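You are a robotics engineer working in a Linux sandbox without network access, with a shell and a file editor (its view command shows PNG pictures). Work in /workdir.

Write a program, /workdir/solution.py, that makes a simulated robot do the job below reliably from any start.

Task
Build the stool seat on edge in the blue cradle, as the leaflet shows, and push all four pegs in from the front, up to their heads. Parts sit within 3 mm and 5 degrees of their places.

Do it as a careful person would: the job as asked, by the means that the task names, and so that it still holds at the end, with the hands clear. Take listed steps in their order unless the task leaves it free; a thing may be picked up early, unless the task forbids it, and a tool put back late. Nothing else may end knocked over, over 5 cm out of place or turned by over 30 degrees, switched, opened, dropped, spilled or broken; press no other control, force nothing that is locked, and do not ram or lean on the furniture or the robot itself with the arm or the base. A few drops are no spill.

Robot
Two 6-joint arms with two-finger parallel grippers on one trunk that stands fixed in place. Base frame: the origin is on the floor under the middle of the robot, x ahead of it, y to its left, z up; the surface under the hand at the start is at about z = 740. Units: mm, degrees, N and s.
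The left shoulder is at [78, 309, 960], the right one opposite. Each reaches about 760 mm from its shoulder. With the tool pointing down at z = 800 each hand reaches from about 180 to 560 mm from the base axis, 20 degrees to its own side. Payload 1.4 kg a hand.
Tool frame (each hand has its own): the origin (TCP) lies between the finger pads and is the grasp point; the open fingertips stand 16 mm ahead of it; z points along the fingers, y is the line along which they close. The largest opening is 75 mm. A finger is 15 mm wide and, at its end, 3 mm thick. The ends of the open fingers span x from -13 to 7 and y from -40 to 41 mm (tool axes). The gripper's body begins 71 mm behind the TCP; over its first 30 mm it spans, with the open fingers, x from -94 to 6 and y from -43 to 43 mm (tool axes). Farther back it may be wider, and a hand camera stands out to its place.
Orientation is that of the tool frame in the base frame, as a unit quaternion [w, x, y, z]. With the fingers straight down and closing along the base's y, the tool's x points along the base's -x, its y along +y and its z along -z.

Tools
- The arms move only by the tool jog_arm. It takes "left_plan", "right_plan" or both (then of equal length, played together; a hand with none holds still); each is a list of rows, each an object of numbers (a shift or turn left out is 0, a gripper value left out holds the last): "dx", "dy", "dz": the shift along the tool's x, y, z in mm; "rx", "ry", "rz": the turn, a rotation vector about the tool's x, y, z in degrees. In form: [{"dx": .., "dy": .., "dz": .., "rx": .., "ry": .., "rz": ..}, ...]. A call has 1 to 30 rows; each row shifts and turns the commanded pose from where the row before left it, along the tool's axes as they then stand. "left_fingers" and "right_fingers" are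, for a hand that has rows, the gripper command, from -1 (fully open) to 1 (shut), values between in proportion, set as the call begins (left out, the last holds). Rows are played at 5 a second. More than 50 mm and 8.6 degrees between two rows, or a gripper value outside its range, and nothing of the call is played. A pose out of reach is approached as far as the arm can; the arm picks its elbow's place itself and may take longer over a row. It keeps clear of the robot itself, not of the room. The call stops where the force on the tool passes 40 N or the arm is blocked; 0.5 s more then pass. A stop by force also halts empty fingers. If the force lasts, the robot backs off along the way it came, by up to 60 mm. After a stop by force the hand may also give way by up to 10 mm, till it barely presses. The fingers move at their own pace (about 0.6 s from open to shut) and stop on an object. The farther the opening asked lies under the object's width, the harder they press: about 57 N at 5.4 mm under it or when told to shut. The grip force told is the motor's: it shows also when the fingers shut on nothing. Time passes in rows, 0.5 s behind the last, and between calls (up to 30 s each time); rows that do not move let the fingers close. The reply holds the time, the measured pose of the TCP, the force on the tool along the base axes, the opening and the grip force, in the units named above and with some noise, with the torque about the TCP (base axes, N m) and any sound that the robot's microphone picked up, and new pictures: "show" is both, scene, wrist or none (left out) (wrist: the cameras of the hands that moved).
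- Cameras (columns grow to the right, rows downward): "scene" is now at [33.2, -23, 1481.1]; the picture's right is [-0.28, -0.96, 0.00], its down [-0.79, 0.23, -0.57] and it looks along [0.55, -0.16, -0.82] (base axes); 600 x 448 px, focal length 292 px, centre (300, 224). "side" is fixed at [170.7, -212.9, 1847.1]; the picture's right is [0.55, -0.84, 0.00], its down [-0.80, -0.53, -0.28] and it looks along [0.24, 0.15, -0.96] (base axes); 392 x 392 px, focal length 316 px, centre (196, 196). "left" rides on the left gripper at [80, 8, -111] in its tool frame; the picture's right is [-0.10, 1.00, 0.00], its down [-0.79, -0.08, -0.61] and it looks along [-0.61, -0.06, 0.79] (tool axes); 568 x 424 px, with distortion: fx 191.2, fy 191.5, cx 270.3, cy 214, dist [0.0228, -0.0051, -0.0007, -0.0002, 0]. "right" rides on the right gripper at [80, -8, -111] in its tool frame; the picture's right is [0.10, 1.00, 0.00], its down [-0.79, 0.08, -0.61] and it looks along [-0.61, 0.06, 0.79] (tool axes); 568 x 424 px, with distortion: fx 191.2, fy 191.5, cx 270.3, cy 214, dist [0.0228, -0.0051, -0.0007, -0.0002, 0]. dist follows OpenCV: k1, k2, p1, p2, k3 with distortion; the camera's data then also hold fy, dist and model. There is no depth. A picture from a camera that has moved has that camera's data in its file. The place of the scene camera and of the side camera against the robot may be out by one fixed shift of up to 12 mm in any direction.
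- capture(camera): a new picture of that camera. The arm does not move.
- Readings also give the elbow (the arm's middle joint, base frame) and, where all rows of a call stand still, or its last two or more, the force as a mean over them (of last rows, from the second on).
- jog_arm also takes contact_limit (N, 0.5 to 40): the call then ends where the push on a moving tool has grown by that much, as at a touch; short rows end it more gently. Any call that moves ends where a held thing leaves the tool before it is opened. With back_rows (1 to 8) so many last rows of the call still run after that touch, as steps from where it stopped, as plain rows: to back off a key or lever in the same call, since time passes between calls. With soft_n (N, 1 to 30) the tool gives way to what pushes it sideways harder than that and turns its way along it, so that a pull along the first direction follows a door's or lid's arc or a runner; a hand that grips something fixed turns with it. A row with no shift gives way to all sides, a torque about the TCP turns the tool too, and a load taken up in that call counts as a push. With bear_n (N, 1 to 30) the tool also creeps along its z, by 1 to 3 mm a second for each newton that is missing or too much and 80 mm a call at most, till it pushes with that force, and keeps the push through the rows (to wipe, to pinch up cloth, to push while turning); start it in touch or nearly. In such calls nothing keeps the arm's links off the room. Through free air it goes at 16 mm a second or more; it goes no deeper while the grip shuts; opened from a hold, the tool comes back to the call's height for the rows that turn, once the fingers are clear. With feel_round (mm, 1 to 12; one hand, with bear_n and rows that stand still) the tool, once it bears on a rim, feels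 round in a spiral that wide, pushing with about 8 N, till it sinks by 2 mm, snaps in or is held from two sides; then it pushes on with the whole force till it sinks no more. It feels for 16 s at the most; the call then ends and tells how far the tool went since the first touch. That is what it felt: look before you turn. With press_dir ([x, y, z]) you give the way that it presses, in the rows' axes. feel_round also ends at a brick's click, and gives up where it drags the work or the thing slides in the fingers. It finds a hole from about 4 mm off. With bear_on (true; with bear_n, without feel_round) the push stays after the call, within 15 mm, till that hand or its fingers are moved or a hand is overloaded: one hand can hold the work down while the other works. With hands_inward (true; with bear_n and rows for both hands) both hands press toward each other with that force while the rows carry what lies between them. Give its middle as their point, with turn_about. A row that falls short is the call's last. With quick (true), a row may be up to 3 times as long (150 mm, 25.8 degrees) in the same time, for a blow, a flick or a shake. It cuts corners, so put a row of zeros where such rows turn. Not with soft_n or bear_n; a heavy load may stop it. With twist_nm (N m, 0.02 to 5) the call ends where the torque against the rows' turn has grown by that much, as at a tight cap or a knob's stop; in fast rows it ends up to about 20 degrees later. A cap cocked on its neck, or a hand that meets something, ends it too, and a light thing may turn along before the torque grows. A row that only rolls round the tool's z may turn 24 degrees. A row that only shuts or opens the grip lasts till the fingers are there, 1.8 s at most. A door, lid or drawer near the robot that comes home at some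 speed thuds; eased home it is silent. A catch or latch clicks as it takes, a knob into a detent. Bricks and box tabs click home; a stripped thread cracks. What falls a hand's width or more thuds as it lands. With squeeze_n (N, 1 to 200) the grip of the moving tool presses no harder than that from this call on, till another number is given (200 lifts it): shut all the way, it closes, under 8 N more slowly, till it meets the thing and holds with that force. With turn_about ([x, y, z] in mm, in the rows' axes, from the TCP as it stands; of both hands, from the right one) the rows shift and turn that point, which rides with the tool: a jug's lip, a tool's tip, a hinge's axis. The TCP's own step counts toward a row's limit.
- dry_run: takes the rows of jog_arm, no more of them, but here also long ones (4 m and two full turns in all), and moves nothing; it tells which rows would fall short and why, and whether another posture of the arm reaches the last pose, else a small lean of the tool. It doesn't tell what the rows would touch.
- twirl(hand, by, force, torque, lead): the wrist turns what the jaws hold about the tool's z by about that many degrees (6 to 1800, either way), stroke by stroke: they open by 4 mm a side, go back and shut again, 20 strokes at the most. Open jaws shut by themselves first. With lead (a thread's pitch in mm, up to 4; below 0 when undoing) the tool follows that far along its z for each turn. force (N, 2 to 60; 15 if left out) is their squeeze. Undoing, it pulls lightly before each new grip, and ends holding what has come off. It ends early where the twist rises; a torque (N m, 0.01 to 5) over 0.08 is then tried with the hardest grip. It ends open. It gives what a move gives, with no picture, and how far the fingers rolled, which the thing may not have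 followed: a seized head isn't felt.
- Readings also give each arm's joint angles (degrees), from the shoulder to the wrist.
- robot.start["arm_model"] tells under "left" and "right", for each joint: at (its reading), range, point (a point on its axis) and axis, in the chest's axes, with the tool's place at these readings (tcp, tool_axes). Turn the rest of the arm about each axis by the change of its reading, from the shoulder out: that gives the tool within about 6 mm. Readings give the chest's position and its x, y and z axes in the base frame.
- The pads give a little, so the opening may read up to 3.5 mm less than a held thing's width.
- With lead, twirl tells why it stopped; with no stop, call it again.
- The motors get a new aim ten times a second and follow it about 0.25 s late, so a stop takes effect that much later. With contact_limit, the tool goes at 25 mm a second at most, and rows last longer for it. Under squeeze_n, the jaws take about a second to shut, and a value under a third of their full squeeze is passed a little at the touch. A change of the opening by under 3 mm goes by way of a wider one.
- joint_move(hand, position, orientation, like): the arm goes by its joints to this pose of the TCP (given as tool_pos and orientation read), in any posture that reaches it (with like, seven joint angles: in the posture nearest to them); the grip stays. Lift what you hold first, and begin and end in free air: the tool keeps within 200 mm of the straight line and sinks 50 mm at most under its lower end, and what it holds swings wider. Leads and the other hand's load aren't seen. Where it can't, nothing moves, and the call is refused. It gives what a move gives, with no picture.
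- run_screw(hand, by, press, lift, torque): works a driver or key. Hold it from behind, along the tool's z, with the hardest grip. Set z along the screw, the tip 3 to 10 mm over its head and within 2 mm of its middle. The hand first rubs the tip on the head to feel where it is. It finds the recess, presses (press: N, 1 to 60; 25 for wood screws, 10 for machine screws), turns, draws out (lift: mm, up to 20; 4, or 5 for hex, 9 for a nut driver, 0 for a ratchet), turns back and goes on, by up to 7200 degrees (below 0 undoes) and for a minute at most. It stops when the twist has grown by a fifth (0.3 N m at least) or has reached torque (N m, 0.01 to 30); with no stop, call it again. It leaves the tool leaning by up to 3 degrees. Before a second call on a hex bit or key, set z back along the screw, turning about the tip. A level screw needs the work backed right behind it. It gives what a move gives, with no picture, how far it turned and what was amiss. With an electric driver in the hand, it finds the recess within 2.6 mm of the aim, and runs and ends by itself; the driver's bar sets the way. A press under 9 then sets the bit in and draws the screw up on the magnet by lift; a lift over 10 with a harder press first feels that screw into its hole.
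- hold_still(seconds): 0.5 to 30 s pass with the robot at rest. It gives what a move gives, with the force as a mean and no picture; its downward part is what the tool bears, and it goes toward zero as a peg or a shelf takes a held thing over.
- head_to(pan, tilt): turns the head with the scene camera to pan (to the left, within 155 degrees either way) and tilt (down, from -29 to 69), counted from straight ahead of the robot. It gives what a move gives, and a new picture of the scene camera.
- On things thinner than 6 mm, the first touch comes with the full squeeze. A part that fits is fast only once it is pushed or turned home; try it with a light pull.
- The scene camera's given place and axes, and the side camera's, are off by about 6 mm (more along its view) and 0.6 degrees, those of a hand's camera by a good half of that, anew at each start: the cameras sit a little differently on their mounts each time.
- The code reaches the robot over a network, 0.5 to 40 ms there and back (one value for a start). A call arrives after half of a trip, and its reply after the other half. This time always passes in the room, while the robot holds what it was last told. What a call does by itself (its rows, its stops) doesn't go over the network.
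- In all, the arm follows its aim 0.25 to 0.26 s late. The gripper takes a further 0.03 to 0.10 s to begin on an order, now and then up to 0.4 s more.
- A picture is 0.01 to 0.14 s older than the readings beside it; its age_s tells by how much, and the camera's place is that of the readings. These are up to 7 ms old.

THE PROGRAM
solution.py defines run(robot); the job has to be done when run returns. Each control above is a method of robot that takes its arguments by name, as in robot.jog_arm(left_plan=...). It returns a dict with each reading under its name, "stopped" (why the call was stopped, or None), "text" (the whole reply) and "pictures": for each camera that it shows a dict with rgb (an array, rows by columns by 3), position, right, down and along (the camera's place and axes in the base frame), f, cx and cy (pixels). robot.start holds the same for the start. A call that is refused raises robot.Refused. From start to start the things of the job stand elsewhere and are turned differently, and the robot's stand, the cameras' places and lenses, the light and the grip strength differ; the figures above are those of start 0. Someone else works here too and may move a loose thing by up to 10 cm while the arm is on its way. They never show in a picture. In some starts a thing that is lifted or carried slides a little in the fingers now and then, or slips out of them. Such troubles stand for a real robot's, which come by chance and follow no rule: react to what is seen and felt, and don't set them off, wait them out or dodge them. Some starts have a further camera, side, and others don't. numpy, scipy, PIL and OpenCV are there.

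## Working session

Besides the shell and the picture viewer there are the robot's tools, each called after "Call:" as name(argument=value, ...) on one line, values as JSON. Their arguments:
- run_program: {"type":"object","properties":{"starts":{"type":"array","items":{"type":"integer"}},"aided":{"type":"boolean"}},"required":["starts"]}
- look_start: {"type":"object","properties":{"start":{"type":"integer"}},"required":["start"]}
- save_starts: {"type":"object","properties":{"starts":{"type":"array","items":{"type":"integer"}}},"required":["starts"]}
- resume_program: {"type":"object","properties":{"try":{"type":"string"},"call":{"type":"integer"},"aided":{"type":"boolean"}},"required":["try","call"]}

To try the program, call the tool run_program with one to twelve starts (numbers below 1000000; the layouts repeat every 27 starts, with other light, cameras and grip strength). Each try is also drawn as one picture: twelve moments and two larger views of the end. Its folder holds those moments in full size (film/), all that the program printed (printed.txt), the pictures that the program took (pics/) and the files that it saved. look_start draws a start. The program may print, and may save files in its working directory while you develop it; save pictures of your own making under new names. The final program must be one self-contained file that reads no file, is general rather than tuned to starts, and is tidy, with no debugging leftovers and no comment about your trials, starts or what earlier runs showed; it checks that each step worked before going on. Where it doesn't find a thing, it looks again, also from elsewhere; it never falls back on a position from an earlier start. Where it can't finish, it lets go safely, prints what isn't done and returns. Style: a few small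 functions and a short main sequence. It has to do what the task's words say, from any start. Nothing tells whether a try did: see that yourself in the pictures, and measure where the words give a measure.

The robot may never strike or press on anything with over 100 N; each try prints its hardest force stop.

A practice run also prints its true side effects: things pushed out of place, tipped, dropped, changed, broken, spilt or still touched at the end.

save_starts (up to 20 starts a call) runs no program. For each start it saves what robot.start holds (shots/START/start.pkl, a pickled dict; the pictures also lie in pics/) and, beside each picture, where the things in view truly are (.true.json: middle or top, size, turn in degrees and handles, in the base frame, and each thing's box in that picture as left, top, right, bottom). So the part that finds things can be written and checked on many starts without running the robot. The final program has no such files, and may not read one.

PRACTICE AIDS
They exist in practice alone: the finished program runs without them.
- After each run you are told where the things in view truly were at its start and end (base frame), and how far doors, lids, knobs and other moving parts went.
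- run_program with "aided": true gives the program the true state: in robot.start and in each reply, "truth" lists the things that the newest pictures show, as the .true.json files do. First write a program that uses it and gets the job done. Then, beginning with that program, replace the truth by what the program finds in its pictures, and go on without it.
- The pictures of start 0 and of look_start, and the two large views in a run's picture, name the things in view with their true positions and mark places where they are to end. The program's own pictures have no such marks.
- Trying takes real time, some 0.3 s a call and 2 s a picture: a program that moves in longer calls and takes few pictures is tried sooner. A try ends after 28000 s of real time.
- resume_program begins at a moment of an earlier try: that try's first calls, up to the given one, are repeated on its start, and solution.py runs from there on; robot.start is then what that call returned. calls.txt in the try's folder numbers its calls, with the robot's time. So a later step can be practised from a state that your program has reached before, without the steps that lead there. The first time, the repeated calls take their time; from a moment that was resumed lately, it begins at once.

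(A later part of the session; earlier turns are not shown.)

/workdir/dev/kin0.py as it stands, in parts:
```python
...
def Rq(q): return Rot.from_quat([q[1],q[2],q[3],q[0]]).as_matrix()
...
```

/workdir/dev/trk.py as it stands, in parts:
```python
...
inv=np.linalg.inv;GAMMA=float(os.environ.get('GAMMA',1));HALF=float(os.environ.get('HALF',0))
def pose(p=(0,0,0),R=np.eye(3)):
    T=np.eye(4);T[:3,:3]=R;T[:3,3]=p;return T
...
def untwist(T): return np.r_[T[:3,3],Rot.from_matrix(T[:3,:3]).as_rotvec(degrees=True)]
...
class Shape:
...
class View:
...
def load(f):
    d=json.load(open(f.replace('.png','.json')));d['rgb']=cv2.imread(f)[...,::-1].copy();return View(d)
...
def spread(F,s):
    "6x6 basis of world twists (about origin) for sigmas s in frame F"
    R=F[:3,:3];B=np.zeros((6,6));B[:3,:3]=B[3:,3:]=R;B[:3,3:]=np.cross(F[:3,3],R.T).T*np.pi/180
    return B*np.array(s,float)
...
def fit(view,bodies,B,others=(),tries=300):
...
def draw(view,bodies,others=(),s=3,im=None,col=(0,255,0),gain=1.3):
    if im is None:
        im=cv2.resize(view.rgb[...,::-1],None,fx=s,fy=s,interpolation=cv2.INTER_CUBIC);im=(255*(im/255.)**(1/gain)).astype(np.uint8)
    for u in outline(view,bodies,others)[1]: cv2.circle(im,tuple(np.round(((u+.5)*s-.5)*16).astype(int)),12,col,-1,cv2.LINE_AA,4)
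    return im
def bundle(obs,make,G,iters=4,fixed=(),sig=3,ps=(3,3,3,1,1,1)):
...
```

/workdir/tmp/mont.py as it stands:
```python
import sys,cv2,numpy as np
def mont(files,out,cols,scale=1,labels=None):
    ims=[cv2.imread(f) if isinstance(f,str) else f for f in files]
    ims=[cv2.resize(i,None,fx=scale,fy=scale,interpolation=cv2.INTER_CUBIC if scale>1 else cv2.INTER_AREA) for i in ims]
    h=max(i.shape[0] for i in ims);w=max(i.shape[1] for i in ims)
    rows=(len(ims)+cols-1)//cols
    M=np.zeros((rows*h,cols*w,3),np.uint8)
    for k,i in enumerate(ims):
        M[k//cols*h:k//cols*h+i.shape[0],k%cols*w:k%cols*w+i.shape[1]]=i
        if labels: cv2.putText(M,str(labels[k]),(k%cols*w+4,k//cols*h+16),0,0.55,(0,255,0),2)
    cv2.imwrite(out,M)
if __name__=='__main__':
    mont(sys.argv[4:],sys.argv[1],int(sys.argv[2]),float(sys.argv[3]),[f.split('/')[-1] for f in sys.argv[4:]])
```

```bash
cd /workdir; cat dev/trk.py dev/geo0.py; cat solution.py
```

```text
import numpy as np, cv2, json
from scipy.spatial import ConvexHull, cKDTree
from scipy.spatial.transform import Rotation as Rot
import os
inv=np.linalg.inv;GAMMA=float(os.environ.get('GAMMA',1));HALF=float(os.environ.get('HALF',0))
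def pose(p=(0,0,0),R=np.eye(3)):
    T=np.eye(4);T[:3,:3]=R;T[:3,3]=p;return T
def twist(v): return pose(v[:3],Rot.from_rotvec(v[3:],degrees=True).as_matrix())
def untwist(T): return np.r_[T[:3,3],Rot.from_matrix(T[:3,:3]).as_rotvec(degrees=True)]
def ap(T,P): return np.asarray(P,float)@T[:3,:3].T+T[:3,3]
def box(x0,x1,y0,y1,z0,z1): return [(x,y,z) for x in(x0,x1) for y in(y0,y1) for z in(z0,z1)]
class Shape:
    def __init__(s,solids,marks=(),spacing=2.5,like=None):
        s.solids=[np.array(v,float) for v in solids];s.marks=marks
        allV=s.solids+[np.array(m[0],float) for m in marks]
        if like is None:
            s.hulls=[];s.edges=[]
            for k,V in enumerate(s.solids):
                eq=ConvexHull(V).equations;eq=eq[np.unique(np.round(eq,4)+0.,axis=0,return_index=True)[1]];s.hulls.append(eq)
                on=np.abs(V@eq[:,:3].T+eq[:,3])<1e-3
                s.edges+=[(k,i,j,eq[on[i]&on[j]]) for i in range(len(V)) for j in range(i) if (on[i]&on[j]).sum()==2]
            for k,(V,n) in enumerate(marks):
                e=np.r_[n,-np.dot(n,V[0])];s.edges+=[(len(solids)+k,i,i-1,np.array([e,e])) for i in range(len(V))]
            s.count=[int(np.linalg.norm(allV[k][i]-allV[k][j])/spacing) for k,i,j,_ in s.edges]
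        else: s.edges,s.count,s.hulls=like.edges,like.count,like.hulls
        P,D,F,I=[],[],[],[]
        for e,((k,i,j,f),n) in enumerate(zip(s.edges,s.count)):
            if n<1: continue
            a,b=allV[k][i],allV[k][j];P.append(a+((np.arange(n)+.5)/n)[:,None]*(b-a));D+=[(b-a)/n]*n;F+=[f]*n;I+=[e]*n
        s.P,s.D,s.F,s.I=np.vstack(P),np.array(D),np.array(F),np.array(I)
        c=(s.F[:,0,:3]*s.F[:,1,:3]).sum(1);s.soft=(c>.5)&(c<.9999)
    def hides(s,eye,P,margin=-.3):
        out=np.zeros(len(P),bool)
        for eq in s.hulls:
            a=eq[:,:3]@eye+eq[:,3]-margin;b=(P-eye)@eq[:,:3].T+1e-9;t=-a/b
            out|=np.where(b<0,t,0).max(1).clip(0)<np.where(b>0,t,1).min(1).clip(None,1)
        return out
class View:
    def __init__(s,d):
        s.rgb=d['rgb'];s.img=(s.rgb.astype(np.float32)/255)**GAMMA
        s.T=pose(d['position'],Rot.from_matrix(np.column_stack([d['right'],d['down'],d['along']])).as_matrix())
        s.f=np.array([d['f'],d.get('fy',d['f'])]);s.c=np.array([d['cx'],d['cy']])-HALF;s.dist=np.array(d.get('dist',[0]*5),float);s.ymax=1e9
    def project(s,P):
        P=ap(inv(s.T),P);z=np.maximum(P[...,2],1e-3);x=P[...,0]/z;y=P[...,1]/z
        k1,k2,p1,p2,k3=s.dist;r=np.minimum(x*x+y*y,4.5);g=1+r*(k1+r*(k2+r*k3))
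        return np.stack([x*g+2*p1*x*y+p2*(r+2*x*x),y*g+2*p2*x*y+p1*(r+2*y*y)],-1)*s.f+s.c
def load(f):
    d=json.load(open(f.replace('.png','.json')));d['rgb']=cv2.imread(f)[...,::-1].copy();return View(d)
def outline(view,bodies,others=(),crowd=2.2):
    "bodies: [(shape,T)] -> world points, uv, normal, weight, index"
    eye=view.T[:3,3];P,D,I,K=[],[],[],[]
    for k,(sh,T) in enumerate(bodies):
        f=sh.F@np.r_[ap(inv(T),eye),1]>0;ok=f.any(1)&~(f.all(1)&sh.soft)
        P.append(ap(T,sh.P[ok]));D.append(sh.D[ok]@T[:3,:3].T);I.append(sh.I[ok]+1000*k);K.append(np.flatnonzero(ok))
    P,D,I,K=np.vstack(P),np.vstack(D),np.concatenate(I),np.concatenate(K)
    uv=view.project(P);h,w=view.rgb.shape[:2]
    ok=(uv>3).all(1)&(uv<[w-4,min(h-4,view.ymax)]).all(1)
    for sh,T,*m in list(bodies)+list(others):
        Ti=inv(T);ok[ok]=~sh.hides(ap(Ti,eye),ap(Ti,P[ok]),*m)
    P,D,I,K,uv=P[ok],D[ok],I[ok],K[ok],uv[ok]
    t=view.project(P+D/2)-view.project(P-D/2);L=np.linalg.norm(t,axis=1)+1e-9;n=np.stack([-t[:,1],t[:,0]],1)/L[:,None]
    wt=np.minimum(L/3,1.3)
    if len(P)>1 and crowd:
        a,b=cKDTree(uv).query_pairs(4,output_type='ndarray').T
        gap=np.abs(((uv[a]-uv[b])*n[a]).sum(1));c=(I[a]!=I[b])&(np.abs((n[a]*n[b]).sum(1))>.8)&(gap<crowd)
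        wt[np.r_[a[c],b[c]]]*=.25
    return P,uv,n,wt,K,I
def peaks(view,uv,n,R):
    "for every offset (step .5) along the normal: nearest edge and its strength"
    o=np.arange(-R-1.5,R+1.6,.5);t=np.stack([-n[:,1],n[:,0]],1);prof=0
    for a in(-1.2,0,1.2):
        q=((uv+a*t)[:,None]+o[None,:,None]*n[:,None]).astype(np.float32)
        prof=prof+cv2.remap(view.img,q[...,0],q[...,1],cv2.INTER_CUBIC,borderMode=cv2.BORDER_REPLICATE)/3
    d=prof[:,4:]-prof[:,:-4];d=d-.5*d.mean(2,keepdims=True)
    g=np.linalg.norm(d,axis=2);o=o[3:-3]
    a,b,c=g[:,:-2],g[:,1:-1],g[:,2:];k=b/(prof[:,3:-3].mean(2)+.05)*130*2.2/GAMMA/2;pk=(b>=a)&(b>c)&(k>3)
    at=np.where(pk,o+.25*(a-c)/np.minimum(a-2*b+c,-1e-9),1e3);st=np.where(pk,k*k/(k*k+100),0)
    idx=np.arange(len(o));lo=np.maximum.accumulate(np.where(pk,idx,0),1);hi=np.minimum.accumulate(np.where(pk,idx,len(o)-1)[:,::-1],1)[:,::-1]
    T=lambda A,i:np.take_along_axis(A,i,1)
    near=np.where(T(st,lo)/(1+(T(at,lo)-o)**2)>T(st,hi)/(1+(T(at,hi)-o)**2),lo,hi)
    return T(at,near),T(st,near)
def spread(F,s):
    "6x6 basis of world twists (about origin) for sigmas s in frame F"
    R=F[:3,:3];B=np.zeros((6,6));B[:3,:3]=B[3:,3:]=R;B[:3,3:]=np.cross(F[:3,3],R.T).T*np.pi/180
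    return B*np.array(s,float)
def move(v,c):
    R=Rot.from_rotvec(v[3:],degrees=True).as_matrix()
    return pose(v[:3]+np.cross(np.radians(v[3:]),c)+c-R@c,R)
RNG=np.random.default_rng(0)
def fit(view,bodies,B,others=(),tries=300):
    c=bodies[0][1][:3,3];u=np.zeros(B.shape[1]);I=np.eye(len(u))
    for H,k in((tries,1),(tries//5,.25),(1,0),(1,0)):
        if H<1: continue
        M=move(B@u,c);P,uv,n,wt,_,_=outline(view,[(s,M@T) for s,T in bodies],others)
        if len(P)<8: return M,0,0
        if H>1 and len(P)>500:
            i=RNG.choice(len(P),500,False);P,uv,n,wt=P[i],uv[i],n[i],wt[i]*len(P)/500
        Jm=np.stack([((view.project(P+.01*(b[:3]+np.cross(np.radians(b[3:]),P)))-uv)*n).sum(1)*100 for b in B.T],1)
        R=int(np.clip(4+2.5*k*np.percentile(np.linalg.norm(Jm,axis=1),80),4,45));at,st=peaks(view,uv,n,R)
        U=RNG.normal(size=(H,len(u)))*k;U[0]=0;JJ=(Jm[:,:,None]*Jm[:,None]).reshape(len(P),-1);row=np.arange(len(P))
        for s in((4,3,2.5,2,1.5,1.2,1,.8,.8) if H>1 else(.8,.7,.6,.6)):
            off=U@Jm.T;i=np.clip(np.rint((off+R)*2),0,at.shape[1]-1).astype(int);r=at[row,i]-off
            good=wt*st[row,i]/(1+(r/s)**2);w=good/(1+(r/s)**2)/s**2
            U=U+np.linalg.solve((w@JJ).reshape(H,len(u),-1)+I,((w*r)@Jm-U-u)[...,None])[...,0]
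        sc=good.sum(1)-.5*((U+u)**2).sum(1);b=sc.argmax();u=u+U[b]
    return move(B@u,c),good.sum()/wt.sum(),wt.sum()
def draw(view,bodies,others=(),s=3,im=None,col=(0,255,0),gain=1.3):
    if im is None:
        im=cv2.resize(view.rgb[...,::-1],None,fx=s,fy=s,interpolation=cv2.INTER_CUBIC);im=(255*(im/255.)**(1/gain)).astype(np.uint8)
    for u in outline(view,bodies,others)[1]: cv2.circle(im,tuple(np.round(((u+.5)*s-.5)*16).astype(int)),12,col,-1,cv2.LINE_AA,4)
    return im
def bundle(obs,make,G,iters=4,fixed=(),sig=3,ps=(3,3,3,1,1,1)):
    G=dict(G);Gs=dict(G);keys=[k for k in G if k not in fixed]
    for it in range(iters):
        sh=make(G,None);dS=[make({**G,k:G[k]+.01},sh) for k in keys]
        H=np.eye(len(keys))/sig**2;b=np.array([(Gs[k]-G[k])/sig**2 for k in keys]);tot=[]
        for o in obs:
            v=o['view'];oth=o.get('others',());M,q,_=fit(v,[(sh,o['T'])],spread(o['T'],ps),oth,tries=0);T=o['T']=M@o['T'];tot.append(q);o['q']=q
            P,uv,n,wt,K,_=outline(v,[(sh,T)],oth);at,st=peaks(v,uv,n,4);r=at[:,8];w=wt*st[:,8]/(1+(r/.8)**2)**2
            Jp=np.stack([((v.project(ap(T@twist(e*.01),sh.P[K]))-uv)*n).sum(1)*100 for e in np.eye(6)],1)
            Jg=np.stack([((v.project(ap(T,S.P[K]))-uv)*n).sum(1)*100 for S in dS],1)
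            if 'prior' in o:
                W=np.diag(1/np.array(o['prior'][1])**2);r=r+Jp@untwist(inv(o['prior'][0])@T)
            else: W=1e-4*np.eye(6)
            X=np.linalg.solve(Jp.T@(Jp*w[:,None])+W,Jp.T*w);Jr=Jg-Jp@(X@Jg)
            H+=Jr.T@(Jg*w[:,None]);b+=Jr.T@(w*r)
        for k,d in zip(keys,np.linalg.solve(H,b)): G[k]+=d
        print(np.round(np.mean(tot),3),end=' ')
    sd=np.sqrt(np.diag(inv(H)))*.5
    print('\n',', '.join(f'{k}={G[k]:.2f}' +(f'(±{s:.1f})' if s>.15 else '') for k,s in zip(keys,sd)))
    return G
from trk import *
def rect(axis,v,a0,a1,b0,b1):
    q=[(a0,b0),(a1,b0),(a1,b1),(a0,b1)];n=np.zeros(3);n[axis]=np.sign(v)
    return [tuple(np.insert(np.array(p,float),axis,v)) for p in q],n
def rail(G,like=None):
    g=type('',(),G)
    return Shape([box(-g.rw,g.rw,-g.rl,g.rl,-g.rh,g.rh)],[rect(2,s*g.rh,-g.mw,g.mw,y-g.ml,y+g.ml) for s in(-1,1) for y in(-g.my,0,g.my)]+[rect(0,s*g.rw,y-g.hw,y+g.hw,g.hz-g.hh,g.hz+g.hh) for s in(-1,1) for y in(-g.my,g.my)],2,like)
RG=dict(rw=12,rl=115,rh=15,mw=4.5,ml=15,my=70,hw=3.5,hh=3.5,hz=0)
def slat(G,like=None):
    g=type('',(),G)
    ten=lambda s:[(a*x,b*y,s*z) for a in(-1,1) for b in(-1,1) for x,y,z in((g.tt,g.tw,g.sh),(g.tt,g.tw,g.tz),(g.tt-g.cx,g.tw-g.cy,g.L))]
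    return Shape([box(-g.st,g.st,-g.sw,g.sw,-g.sh,g.sh),ten(1),ten(-1)],[rect(0,s*g.tt,-g.hw,g.hw,z-g.hh,z+g.hh) for s in(-1,1) for z in(-g.hz,g.hz)],1.5,like)
SG=dict(st=7,sw=27,sh=80,tt=4,tw=14.5,tz=104,L=109,cx=1.5,cy=1.5,hw=3.5,hh=3.5,hz=95)
def peg(G,like=None):
    g=type('',(),G)
    return Shape([box(-g.L,g.hx,-g.hw,g.hw,-g.hw,g.hw),[(x,a*w,b*w) for a in(-1,1) for b in(-1,1) for x,w in((g.hx,g.sw),(g.tx,g.sw),(g.L,g.sw-g.c))]],[],1.,like)
PG=dict(L=22.5,hx=0,hw=7,sw=3,tx=19,c=1)
def yaw(a): return Rot.from_euler('z',a,degrees=True).as_matrix()
def cradle(G,like=None):
    g=type('',(),G)
    out=[box(g.ax0,g.ax1,-g.ay,g.ay,g.az,g.hb),box(g.sx0,g.sx1,-g.sy,g.sy,g.hb,g.hs)]
    for s in(-1,1):
        out.append([(x,s*y,z) for y in(g.by0,g.by1) for x,z in((g.bx0,g.hs),(g.bx1,g.hs),(g.bx1,g.bh),(g.bx0+3,g.bh),(g.bx0,g.bh-3))])
        out.append([(x,s*y,z) for x in(g.ex0,g.ex1) for y,z in((g.ey0,g.hs),(g.ey1,g.hs),(g.ey1,g.he),(g.ey0+g.ec,g.he),(g.ey0,g.he-g.ed))])
        out.append([(x,s*y,z) for y in(g.ly0,g.ly1) for x,z in((g.lx1,g.hs),(g.lx0,g.hs),(g.lx0,g.hl),(g.lx1-g.lc,g.hl),(g.lx1,g.hl-2))])
    return Shape(out,spacing=3,like=like)
CG=dict(ax0=-70,ax1=70,ay=140,az=0,hb=16,sx0=-24,sx1=26,sy=135,hs=28,bx0=13.5,bx1=24,by0=40,by1=111,bh=54,ex0=-20,ex1=20,ey0=117,ey1=135,he=44,ec=3,ed=3,lx0=-22,lx1=-13.5,ly0=99,ly1=115,hl=34,lc=2)
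import sys; sys.path.insert(0,'/workdir/dev')
from base2 import *
def run(robot):
    R=A2(robot,'right');rng=np.random.default_rng(1)
    R.gop([400,-200,960],tilt(40));R.gop([510,-70,900],tilt(55));q0=R.qc.copy()
    sg=np.array([1,1,-1,1,1,1.])
    for B,n in((1.,1),(1.,4),(.6,2),(2.,4)):
        E=[]
        for i in range(12):
            t=q0+rng.uniform(-.3,.3,6)
            R.play([t-sg*(B+D)]*3+[t+sg*(D-B*.9)]+[t+sg*(D-B*(1-(j+1)/n)) for j in range(n)]+[t+sg*D]);E.append((R.q-t)*sg)
        print('approach',B,n,np.mean(E,0),np.std(E,0))
    for A in(0,.3,.6,.9,1.2):
        E=[]
        for i in range(12):
            s=sg*(1 if i%4<2 else -1);a=R.q.copy();c=a+[0,0,-.3,0,0,0]
            R.play([c,c+s*(D+A),c,c]);E.append((R.q-a)*s)
        print('pulse',A,np.mean(E,0),np.std(E,0))
    R.goq(q0-sg*3);E=[]
    for d in np.arange(0,3.01,.1):
        R.play([q0+sg*(d+D)]);E.append((R.q-q0)*sg-d)
    print(np.array(E).T)
    save()
```

View /workdir/start0/pics/000_scene.png

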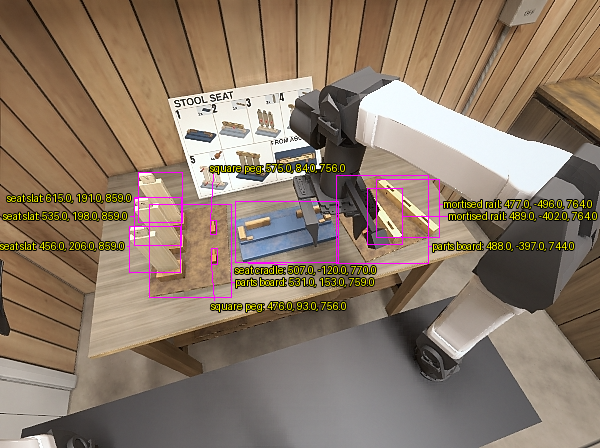

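```bash
cd /workdir; python3 - <<'E'
import json,glob,pickle
for s in range(27):
    seen={}
    for f in sorted(glob.glob(f'shots/{s}/**/*.true.json',recursive=True)):
        d=json.load(open(f))
        if s==0 and not seen: print(f,json.dumps(d)[:900])
        for t in (d if isinstance(d,list) else d['things']):
            p=t.get('middle',t.get('top'));seen[(t['name'],tuple(p))]=t
    print(s,' | '.join(f"{k[0].split()[-1][:3]} {k[1][0]:.0f},{k[1][1]:.0f},{k[1][2]:.0f},{t.get('turn')}" for k,t in sorted(seen.items())))
E
ls runs; ls runs/005_start9/pics | head -50
```

```text
shots/0/pics/000_left.true.json {"time_s": 0.0, "things": [{"name": "seat slat", "centre": [456.0, 206.0, 859.0], "size": [54.0, 14.0, 218.0], "yaw": -95.0, "tilt": 0, "foot_top_z": [750.0, 968.0], "box": [111, 216, 187, 305]}, {"name": "seat slat", "centre": [535.0, 198.0, 859.0], "size": [54.0, 14.0, 218.0], "yaw": -95.0, "tilt": 0, "foot_top_z": [750.0, 968.0], "box": [135, 241, 179, 329]}, {"name": "seat slat", "centre": [615.0, 191.0, 859.0], "size": [54.0, 14.0, 218.0], "yaw": -95.0, "tilt": 0, "foot_top_z": [750.0, 968.0], "box": [153, 317, 175, 346]}, {"name": "mortised rail", "centre": [489.0, -402.0, 764.0], "size": [230.0, 24.0, 30.0], "yaw": 7.0, "tilt": 0, "foot_top_z": [749.0, 779.0], "box": [-33, 246, -2, 274]}, {"name": "square peg", "centre": [476.0, 93.0, 756.0], "size": [14.0, 14.0, 45.0], "yaw": -95.0, "tilt": 90, "foot_top_z": [749.0, 763.0], "box": [126, 212, 139, 229]}, {"name": "square peg", "ce
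003_start1
004_start9
005_start9
006_start9
007_start9
008_start8
008_start9
000_left.json
000_left.png
000_right.json
000_right.png
000_scene.json
000_scene.png
000_side.json
000_side.png
002_right.json
002_right.png
003_right.json
003_right.png
005_right.json
005_right.png
006_right.json
006_right.png
007_right.json
007_right.png
008_right.json
008_right.png
010_right.json
010_right.png
013_right.json
013_right.png
014_right.json
014_right.png
015_right.json
015_right.png
017_right.json
017_right.png
018_right.json
018_right.png
021_left.json
021_left.png
022_left.json
022_left.png
024_left.json
024_left.png
025_left.json
025_left.pngTraceback (most recent call last):
  File "<stdin>", line 8, in <module>
TypeError: 'NoneType' object is not iterable
```

```bash
cd /workdir; cat > tmp/truth.py <<'E'
import json,glob,pickle
def things(s):
    seen={}
    for f in sorted(glob.glob(f'/workdir/shots/{s}/pics/*.true.json')):
        for t in json.load(open(f))['things']: seen[(t['name'],tuple(t['centre']))]=t
    return [t for k,t in sorted(seen.items())]
if __name__=='__main__':
    for s in range(27):
        print(s,' | '.join(f"{t['name'].split()[-1][:2]} {t['centre'][0]:.0f},{t['centre'][1]:.0f},{t['yaw']+90:.0f}" for t in things(s) if t['name'].split()[-1] in('cradle','rail','slat','peg')))
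E
python3 tmp/truth.py; python3 tmp/mont.py tmp/m.png 3 1 runs/005_start9/pics/0{02,06,10,14,21,25}_*t.png
```

```text
0 ra 477,-496,107 | ra 489,-402,97 | cr 507,-120,0 | sl 456,206,-5 | sl 535,198,-5 | sl 615,191,-5 | pe 431,-338,7 | pe 476,93,-5 | pe 531,-327,7 | pe 575,84,-5
1 ra 481,-316,77 | ra 514,-384,68 | cr 507,-20,0 | sl 431,316,7 | sl 511,326,7 | sl 590,335,7 | pe 448,-237,-13 | pe 474,211,7 | pe 546,-258,-13 | pe 573,222,7
2 ra 367,-116,193 | ra 469,-506,-78 | cr 507,-120,0 | sl 420,247,-1 | sl 500,246,-1 | sl 580,245,-1 | pe 449,136,-1 | pe 472,-328,3 | pe 549,135,-1 | pe 572,-324,3
3 ra 116,-720,38 | ra 355,-548,-30 | cr 380,-337,-45 | sl 512,-15,-45 | sl 569,-72,-45 | sl 625,-128,-45 | pe 199,-451,-43 | pe 272,-518,-43 | pe 456,-114,-45 | pe 527,-185,-45
4 ra 498,-315,78 | ra 524,-208,87 | cr 507,80,0 | sl 397,434,5 | sl 476,441,5 | sl 556,448,5 | pe 436,327,5 | pe 479,-135,-3 | pe 536,336,5 | pe 578,-141,-3
5 ra 489,-429,80 | ra 524,-508,266 | cr 507,-120,0 | sl 424,204,-4 | sl 504,197,-4 | sl 583,191,-4 | pe 446,92,-4 | pe 453,-351,-10 | pe 545,84,-4 | pe 551,-369,-10
6 ra 463,-438,65 | ra 507,-307,100 | cr 507,-20,0 | sl 408,326,8 | sl 487,337,8 | sl 566,348,8 | pe 447,-247,10 | pe 453,221,8 | pe 546,-230,10 | pe 552,235,8
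7 ra 491,-450,265 | ra 565,-349,-78 | cr 507,-20,0 | sl 406,293,1 | sl 486,294,1 | sl 566,295,1 | pe 435,-220,1 | pe 438,184,1 | pe 535,-218,1 | pe 537,185,1
8 ra 470,-407,243 | ra 517,-303,87 | sl 452,339,-1 | sl 532,337,-1 | sl 612,335,-1 | pe 472,-230,-3 | pe 479,228,-1 | pe 572,-236,-3 | pe 579,226,-1
9 ra 507,-410,90 | ra 507,-342,90 | sl 460,286,-5 | sl 540,279,-5 | sl 619,273,-5 | pe 458,-272,0 | pe 481,174,-5 | pe 558,-272,0 | pe 580,165,-5
10 ra 524,-484,126 | ra 529,-359,97 | sl 437,259,5 | sl 517,267,5 | sl 596,274,5 | pe 471,-296,7 | pe 478,153,5 | pe 570,-284,7 | pe 577,162,5
11 ra 445,-253,83 | ra 499,-354,-79 | sl 415,395,-5 | sl 495,387,-5 | sl 574,380,-5 | pe 435,282,-5 | pe 464,-194,-2 | pe 535,273,-5 | pe 564,-197,-2
12 ra 521,-333,77 | ra 554,-498,99 | cr 507,-20,0 | sl 460,340,-8 | sl 539,330,-8 | sl 618,319,-8 | pe 429,-219,-2 | pe 475,227,-8 | pe 529,-223,-2 | pe 574,214,-8
13 ra 450,-407,246 | ra 456,-292,-81 | cr 507,-20,0 | sl 415,301,11 | sl 494,316,11 | sl 573,331,11 | pe 454,-231,4 | pe 466,198,11 | pe 553,-224,4 | pe 564,217,11
14 ra 424,-463,77 | ra 424,-277,74 | cr 507,-70,0 | sl 420,298,-9 | sl 499,286,-9 | sl 578,273,-9 | pe 433,184,-9 | pe 448,-321,-13 | pe 532,169,-9 | pe 545,-345,-13
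15 ra 497,-232,71 | ra 563,-388,92 | sl 424,406,0 | sl 504,406,0 | sl 584,405,0 | pe 454,296,0 | pe 472,-149,-19 | pe 554,295,0 | pe 567,-182,-19
16 ra 430,-450,-88 | ra 594,-362,76 | sl 391,277,4 | sl 471,283,4 | sl 551,289,4 | pe 429,170,4 | pe 460,-294,0 | pe 529,177,4 | pe 560,-294,0
17 ra 452,-278,-83 | ra 545,-405,59 | sl 415,297,15 | sl 492,318,15 | sl 570,339,15 | pe 457,-226,-1 | pe 473,199,15 | pe 557,-228,-1 | pe 569,225,15
18 ra 506,-437,26 | ra 521,-300,91 | sl 430,323,-10 | sl 509,309,-10 | sl 587,294,-10 | pe 440,210,-10 | pe 471,-231,1 | pe 538,191,-10 | pe 571,-230,1
19 ra 375,-211,163 | ra 451,-494,53 | sl 383,252,6 | sl 463,260,6 | sl 542,268,6 | pe 424,146,6 | pe 442,-274,-6 | pe 524,156,6 | pe 542,-283,-6
20 ra 383,-270,183 | ra 480,-461,116 | cr 507,-20,0 | sl 427,336,-9 | sl 507,324,-9 | sl 586,312,-9 | pe 441,223,-9 | pe 462,-230,1 | pe 540,208,-9 | pe 562,-228,1
21 ra 451,-302,69 | ra 521,-254,74 | sl 388,399,9 | sl 468,411,9 | sl 547,423,9 | pe 435,295,9 | pe 492,-173,-16 | pe 534,310,9 | pe 588,-200,-16
22 ra 563,-350,97 | ra 620,-229,-83 | sl 466,386,-3 | sl 546,382,-3 | sl 626,378,-3 | pe 452,-209,7 | pe 491,275,-3 | pe 551,-197,7 | pe 590,270,-3
23 ra 433,-385,72 | ra 509,-340,79 | cr 507,-20,0 | sl 435,323,11 | sl 514,338,11 | sl 592,354,11 | pe 474,-261,-11 | pe 487,221,11 | pe 572,-281,-11 | pe 585,240,11
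24 ra 466,-437,251 | ra 482,-342,87 | cr 507,-20,0 | sl 401,310,14 | sl 478,330,14 | sl 556,350,14 | pe 436,-270,-3 | pe 458,211,14 | pe 536,-275,-3 | pe 555,236,14
25 ra 438,-435,239 | ra 485,-324,92 | cr 507,-20,0 | sl 413,306,9 | sl 492,318,9 | sl 571,330,9 | pe 434,-256,2 | pe 460,202,9 | pe 534,-253,2 | pe 559,217,9
26 ra 507,-200,90 | ra 560,-391,259 | sl 396,414,1 | sl 476,416,1 | sl 555,418,1 | pe 428,305,1 | pe 457,-130,0 | pe 528,307,1 | pe 557,-130,0
```

View /workdir/tmp/m.png

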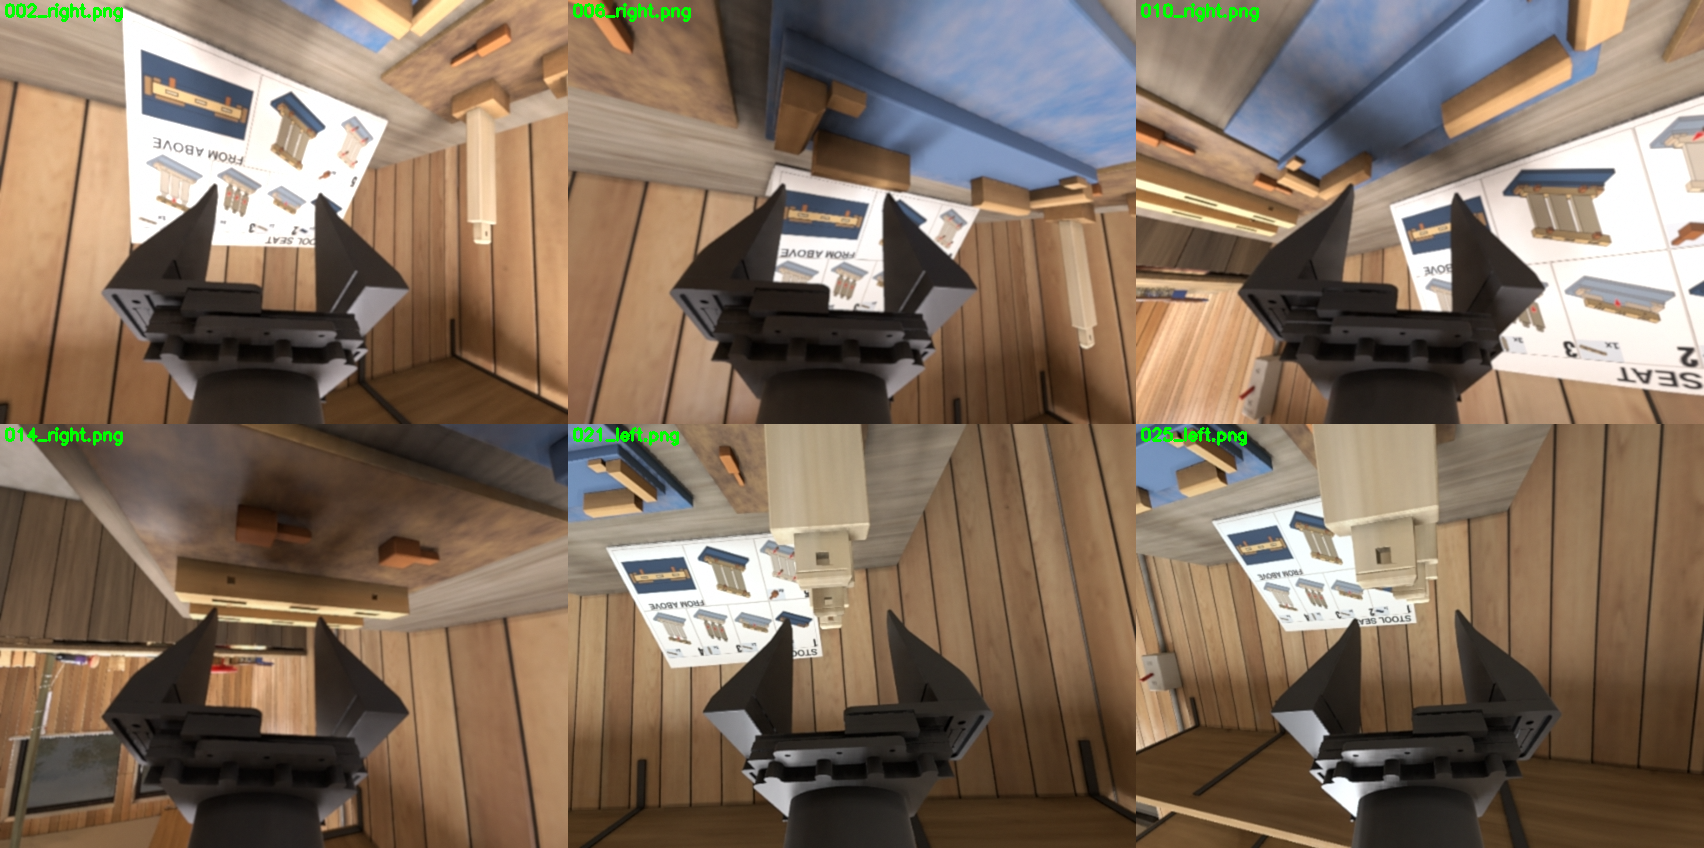

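```bash
cd /workdir; ls runs/007_start9/pics/*.png; python3 tmp/mont.py tmp/m.png 4 0.8 $(ls runs/007_start9/pics/*.png | grep -v 000_ | head -16); cat tmp/cal.py; cat tmp/crop.py
```

```text
runs/007_start9/pics/000_left.png
runs/007_start9/pics/000_right.png
runs/007_start9/pics/000_scene.png
runs/007_start9/pics/000_side.png
runs/007_start9/pics/005_left.png
runs/007_start9/pics/006_left.png
runs/007_start9/pics/007_left.png
runs/007_start9/pics/010_left.png
runs/007_start9/pics/011_left.png
runs/007_start9/pics/013_right.png
runs/007_start9/pics/015_right.png
runs/007_start9/pics/016_right.png
runs/007_start9/pics/017_right.png
runs/007_start9/pics/019_right.png
import sys,pickle; sys.path[:0]=['dev','tmp']
from trk import *
from kin0 import Kin
from scipy.optimize import least_squares
np.set_printoptions(suppress=True,precision=2,linewidth=170)
obs=pickle.load(open('tmp/obs6.pkl','rb'));st=pickle.load(open('shots/9/start.pkl','rb'))
for h in('right','left'):
    K=Kin(st,h);O=[o for o in obs if o['hand']==h and o['q']>.5];O=O[:31:3]+O[31:] if h=='right' else O
    def model(x,o,use):
        T,P,A=K.chain(o['qm']);X=inv(T)@o['cam']
        cs=[(P[1]+P[2])/2,(P[2]+P[3])/2,P[4],ap(T,[-40,0,-90])];ms=[1.2,1.,.4,.9]
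        tau=np.array([sum(m*np.cross(c-P[j],[0,0,-9.81e-3])@A[j] for k,(c,m) in enumerate(zip(cs,ms)) if k>=[0,0,1,2,3,3][j]) for j in range(6)])
        sg=np.clip((o['qc']-o['qm'])/np.array([.45,1.8,1,1.5,1.05,.9]),-1,1)
        dq=x[:6]+use[0]*x[12:18]*tau+use[1]*x[18:24]*sg+use[2]*x[24:30]*np.tanh(tau/.1)
        return K.fk(o['qm']+dq)@X@twist(x[6:12]),tau,sg
    for use in((0,0,0),(0,1,0),(1,0,0),(1,1,0),(1,1,1)):
        f=lambda x:np.r_[np.concatenate([untwist(inv(model(x,o,use)[0])@o['T'])*[1,1,1,3,3,3] for o in O]),x[:6]/2,x[6:9]/3,x[9:12]/.4,x[12:]/2]
        s=least_squares(f,np.zeros(30),loss='soft_l1');r=s.fun[:6*len(O)].reshape(-1,6)/[1,1,1,3,3,3]
        print(h,use,'rms',r.std(0));print('   ',s.x[:6],s.x[6:12],*[s.x[12+6*i:18+6*i] for i in range(3) if use[i]])
    if h=='right':
      for o,e in list(zip(O,r))[11:]: print(e,*model(s.x,o,use)[1:],o['q'].round(2))
import sys,cv2,numpy as np
def crop(f,x0,y0,x1,y1,s,gain=1.0,flip=False,grid=True):
    im=cv2.imread(f) if isinstance(f,str) else f
    M=np.array([[s,0,-(x0-0.5)*s-0.5],[0,s,-(y0-0.5)*s-0.5]],float)
    o=cv2.warpAffine(im,M,(int((x1-x0)*s),int((y1-y0)*s)),flags=cv2.INTER_CUBIC)
    o=(255*(o/255.)**(1/gain)).astype(np.uint8)
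    if grid:
        for x in range((x0+19)//20*20,x1,20):
            X=int((x-x0+.5)*s);cv2.line(o,(X,0),(X,8),(0,255,0),1);cv2.putText(o,str(x),(X+2,18),0,0.4,(0,255,0),1)
        for y in range((y0+19)//20*20,y1,20):
            Y=int((y-y0+.5)*s);cv2.line(o,(0,Y),(8,Y),(0,255,0),1);cv2.putText(o,str(y),(10,Y+4),0,0.4,(0,255,0),1)
    return o[::-1,::-1].copy() if flip else o
```

View /workdir/tmp/m.png

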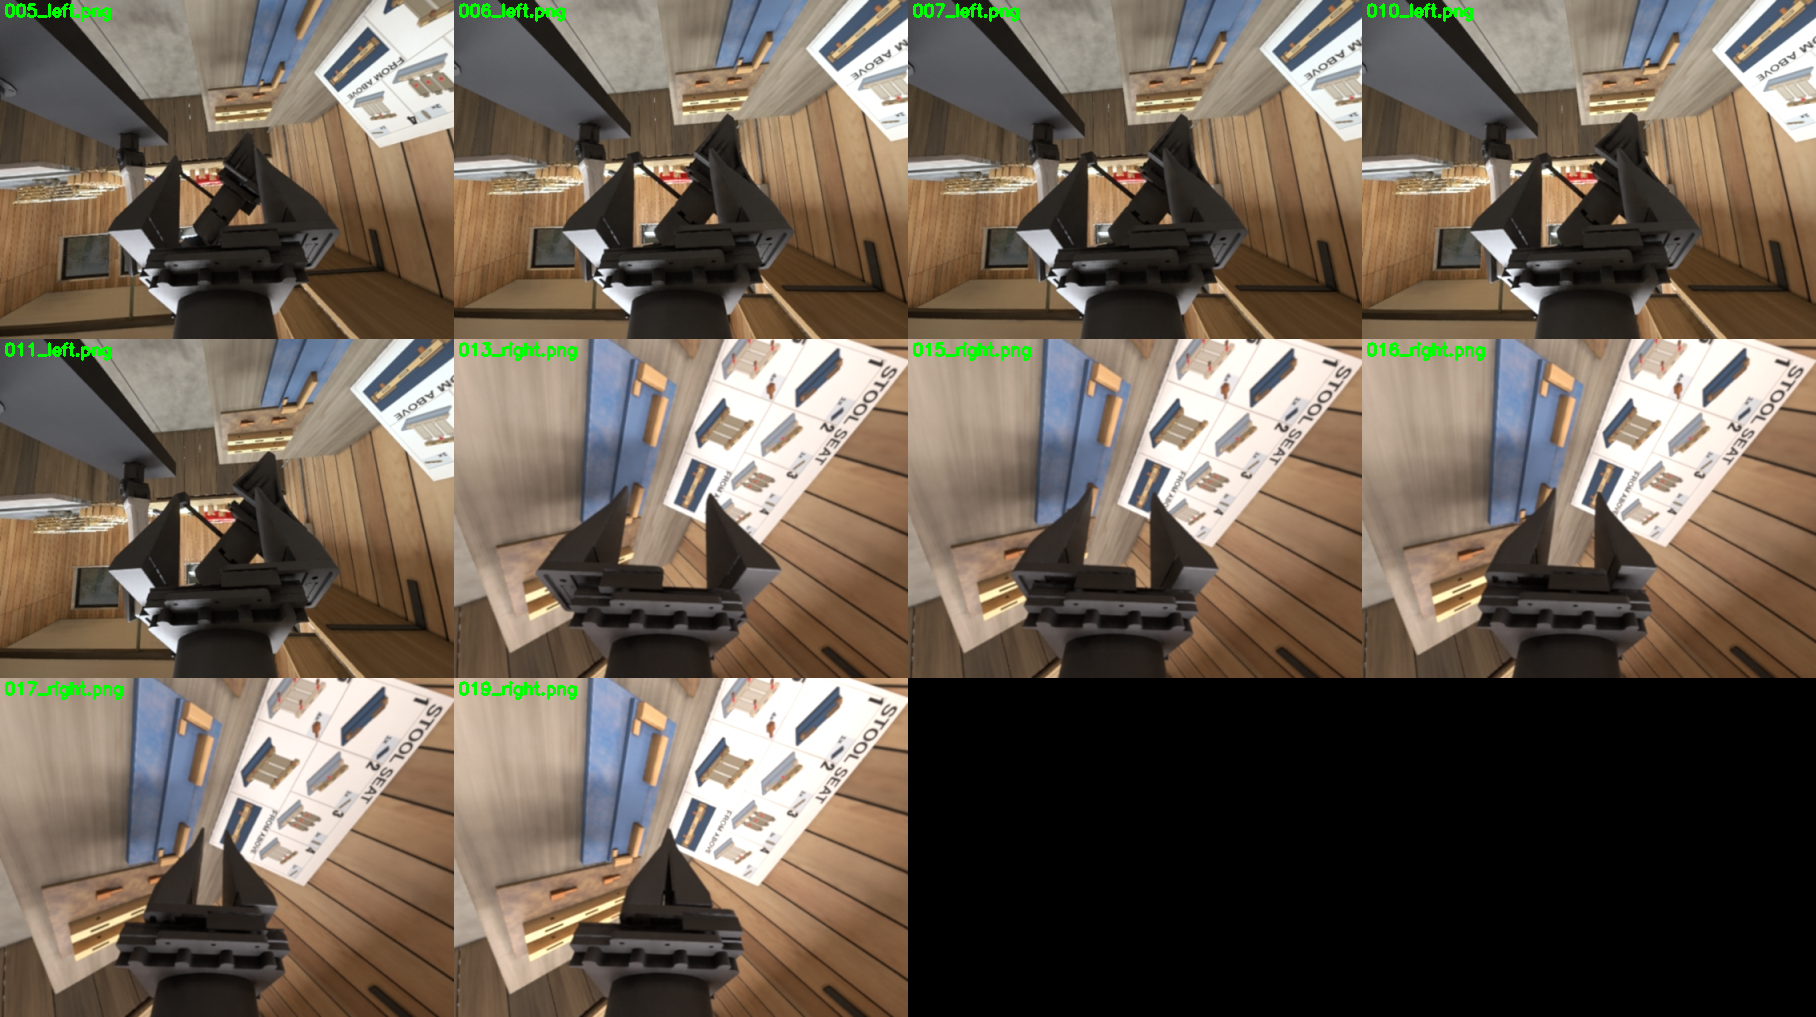

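```bash
cd /workdir; cat > tmp/fing.py <<'E'
import sys,pickle; sys.path[:0]=['dev','tmp']
from trk import *
from kin0 import Rq
from mont import mont
def finger(G,like=None):
    g=type('',(),G)
    return Shape([[(x,y,z) for z,x0,x1,t in((g.z0,g.a0,g.b0,g.t0),(g.z1,g.a1,g.b1,g.t1)) for x in(x0,x1) for y in(0,t)]],spacing=2,like=like)
G=dict(z0=16,a0=-10,b0=4,t0=3,z1=-67,a1=-85,b1=2,t1=31)
def bodies(G,T,w):
    f=finger(G);m=Shape([f.solids[0]*[1,-1,1]],spacing=2)
    return [(f,T@pose([0,w/2,0])),(m,T@pose([0,-w/2,0]))]
ims=[]
for s in(1,5,9,14):
  st=pickle.load(open(f'shots/{s}/start.pkl','rb'))
  for h in('right',):
    v=View(st['pictures'][h]);T=pose(st[h+'_tool_pos'],Rq(st[h+'_orientation']))
    ims.append(draw(v,bodies(G,T,75),s=3,gain=2)[160*3:350*3,90*3:420*3])
mont(ims,'tmp/m.png',2,1)
E
python3 tmp/fing.py
```

```text
(no output)
```

View /workdir/tmp/m.png

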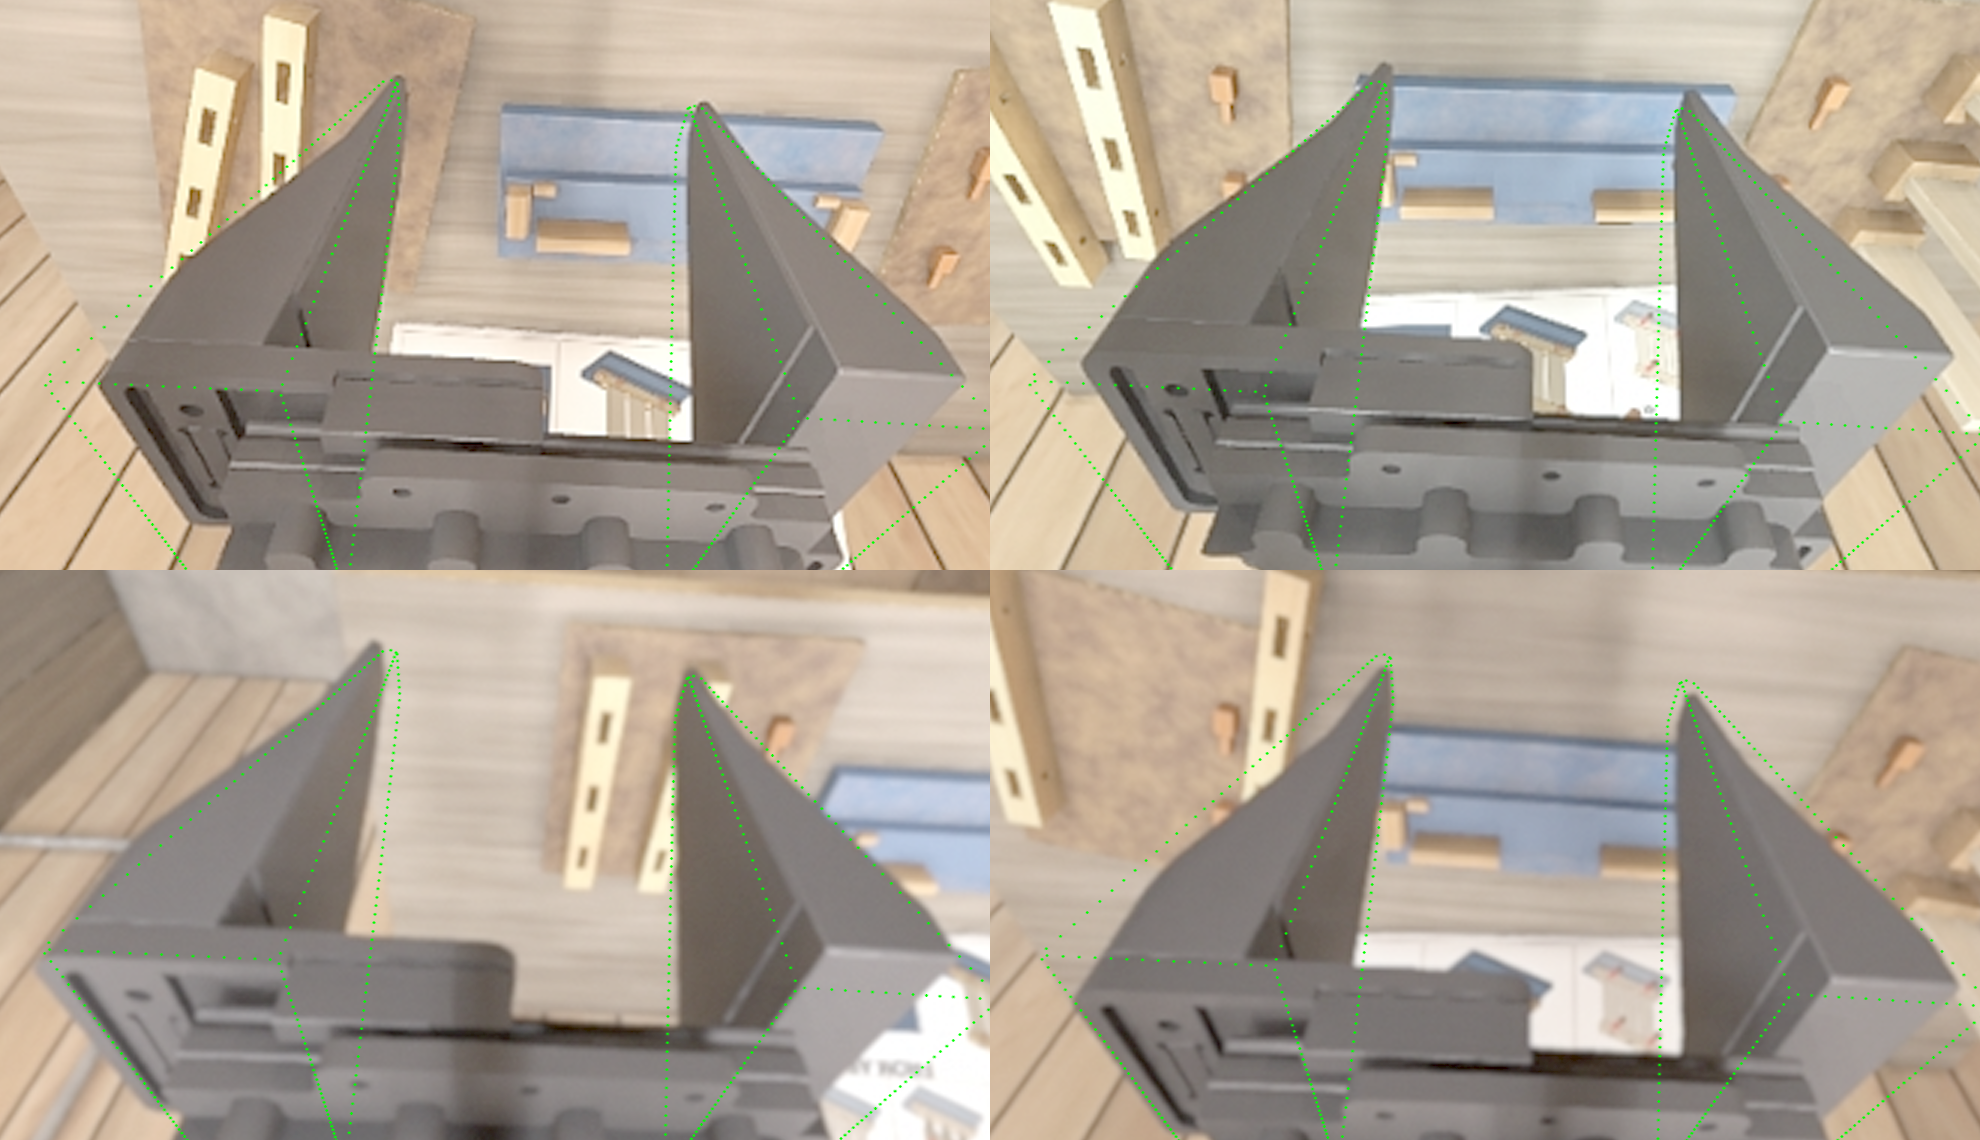

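```bash
cd /workdir; cat > tmp/fing.py <<'E'
import sys,pickle; sys.path[:0]=['dev','tmp']
from trk import *
from kin0 import Rq
from mont import mont
def fingers(G,like=None,w=75):
    g=type('',(),G)
    V=np.array([(-62,g.ay,-40),(g.bx,g.by,14),(g.cx,g.cy,16),(4,g.c2,13),(4,g.dy,-2),(3,g.ey,-18),(2,g.fy,-45),(2,g.gy,-56)])+[0,w/2,0]
    sh=Shape([],[(V*[1,s,1],[1,0,0]) for s in(1,-1)],1.5,like)
    if like is None:
        sh.count=[0 if j==-1 else n for n,(k,i,j,_) in zip(sh.count,sh.edges)];sh=fingers(G,sh,w)
    return sh
G=dict(ay=1.5,bx=-10,by=0,cx=4,cy=1,c2=3,dy=6,ey=13,fy=25,gy=28)
obs=[]
for s in range(27):
  st=pickle.load(open(f'shots/{s}/start.pkl','rb'))
  for h in('right','left'):
    v=View(st['pictures'][h]);T=pose(st[h+'_tool_pos'],Rq(st[h+'_orientation']));v.T=inv(T)@v.T;v.ymax=270
    obs.append(dict(view=v,T=np.eye(4),h=h))
for it in range(4):
    sh=fingers(G)
    for o in obs:
        M,q,_=fit(o['view'],[(sh,np.eye(4))],spread(o['view'].T,[3,3,3,.35,.35,.35]));o['T']=M;o['prior']=(np.eye(4),np.array([3,3,3,.35,.35,.35]))
    G=bundle(obs,fingers,G,3,ps=(3,3,3,.35,.35,.35))
    E=np.array([untwist(o['T']) for o in obs]);print(E[::2].mean(0).round(2),E[1::2].mean(0).round(2),E.std(0).round(2),np.sort([o['q'] for o in obs])[:6].round(2))
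ims=[draw(o['view'],[(fingers(G),o['T'])],s=3,gain=2)[160*3:300*3,90*3:420*3] for o in obs[:48:8]+obs[5:20:8]]
mont(ims,'tmp/m.png',2,1)
E
python3 tmp/fing.py
```

```text
0.656 0.749 0.762 
 ay=3.77, bx=-9.44(±0.3), by=0.10, cx=4.48(±0.3), cy=1.02, c2=5.16, dy=6.57, ey=13.63, fy=26.20, gy=30.02
[ 0.1  -0.03 -0.2   0.31 -0.19 -0.08] [-0.04  0.56 -0.49 -0.08 -0.17 -0.04] [3.64 2.43 3.84 0.28 0.18 0.17] [0.7  0.7  0.71 0.72 0.72 0.73]
0.77 0.807 0.815 
 ay=3.74, bx=-7.47(±0.3), by=-0.31, cx=6.73, cy=-0.02, c2=5.24, dy=6.50, ey=13.42, fy=25.96, gy=29.99
[ 0.2  -0.04 -0.06  0.36  0.04 -0.04] [ 0.05  0.63 -0.35 -0.13  0.06 -0.01] [3.63 2.41 3.78 0.33 0.2  0.17] [0.73 0.76 0.77 0.77 0.78 0.78]
0.816 0.818 0.818 
 ay=3.69, bx=-6.68(±0.2), by=-0.45, cx=6.87(±0.2), cy=0.13, c2=5.14, dy=6.37, ey=13.26, fy=25.81, gy=30.03
[ 0.38 -0.04  0.07  0.39 -0.02  0.01] [ 0.2   0.68 -0.22 -0.1  -0.02  0.04] [3.61 2.4  3.76 0.34 0.22 0.22] [0.74 0.77 0.77 0.78 0.78 0.79]
0.818 0.818 0.819 
 ay=3.67, bx=-6.52(±0.2), by=-0.48, cx=6.90(±0.2), cy=0.17, c2=5.10, dy=6.35, ey=13.23, fy=25.78, gy=30.10
[ 0.41 -0.04  0.09  0.39 -0.02  0.01] [ 0.23  0.68 -0.2  -0.11 -0.03  0.03] [3.6  2.4  3.76 0.34 0.22 0.21] [0.74 0.77 0.77 0.78 0.78 0.79]
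```

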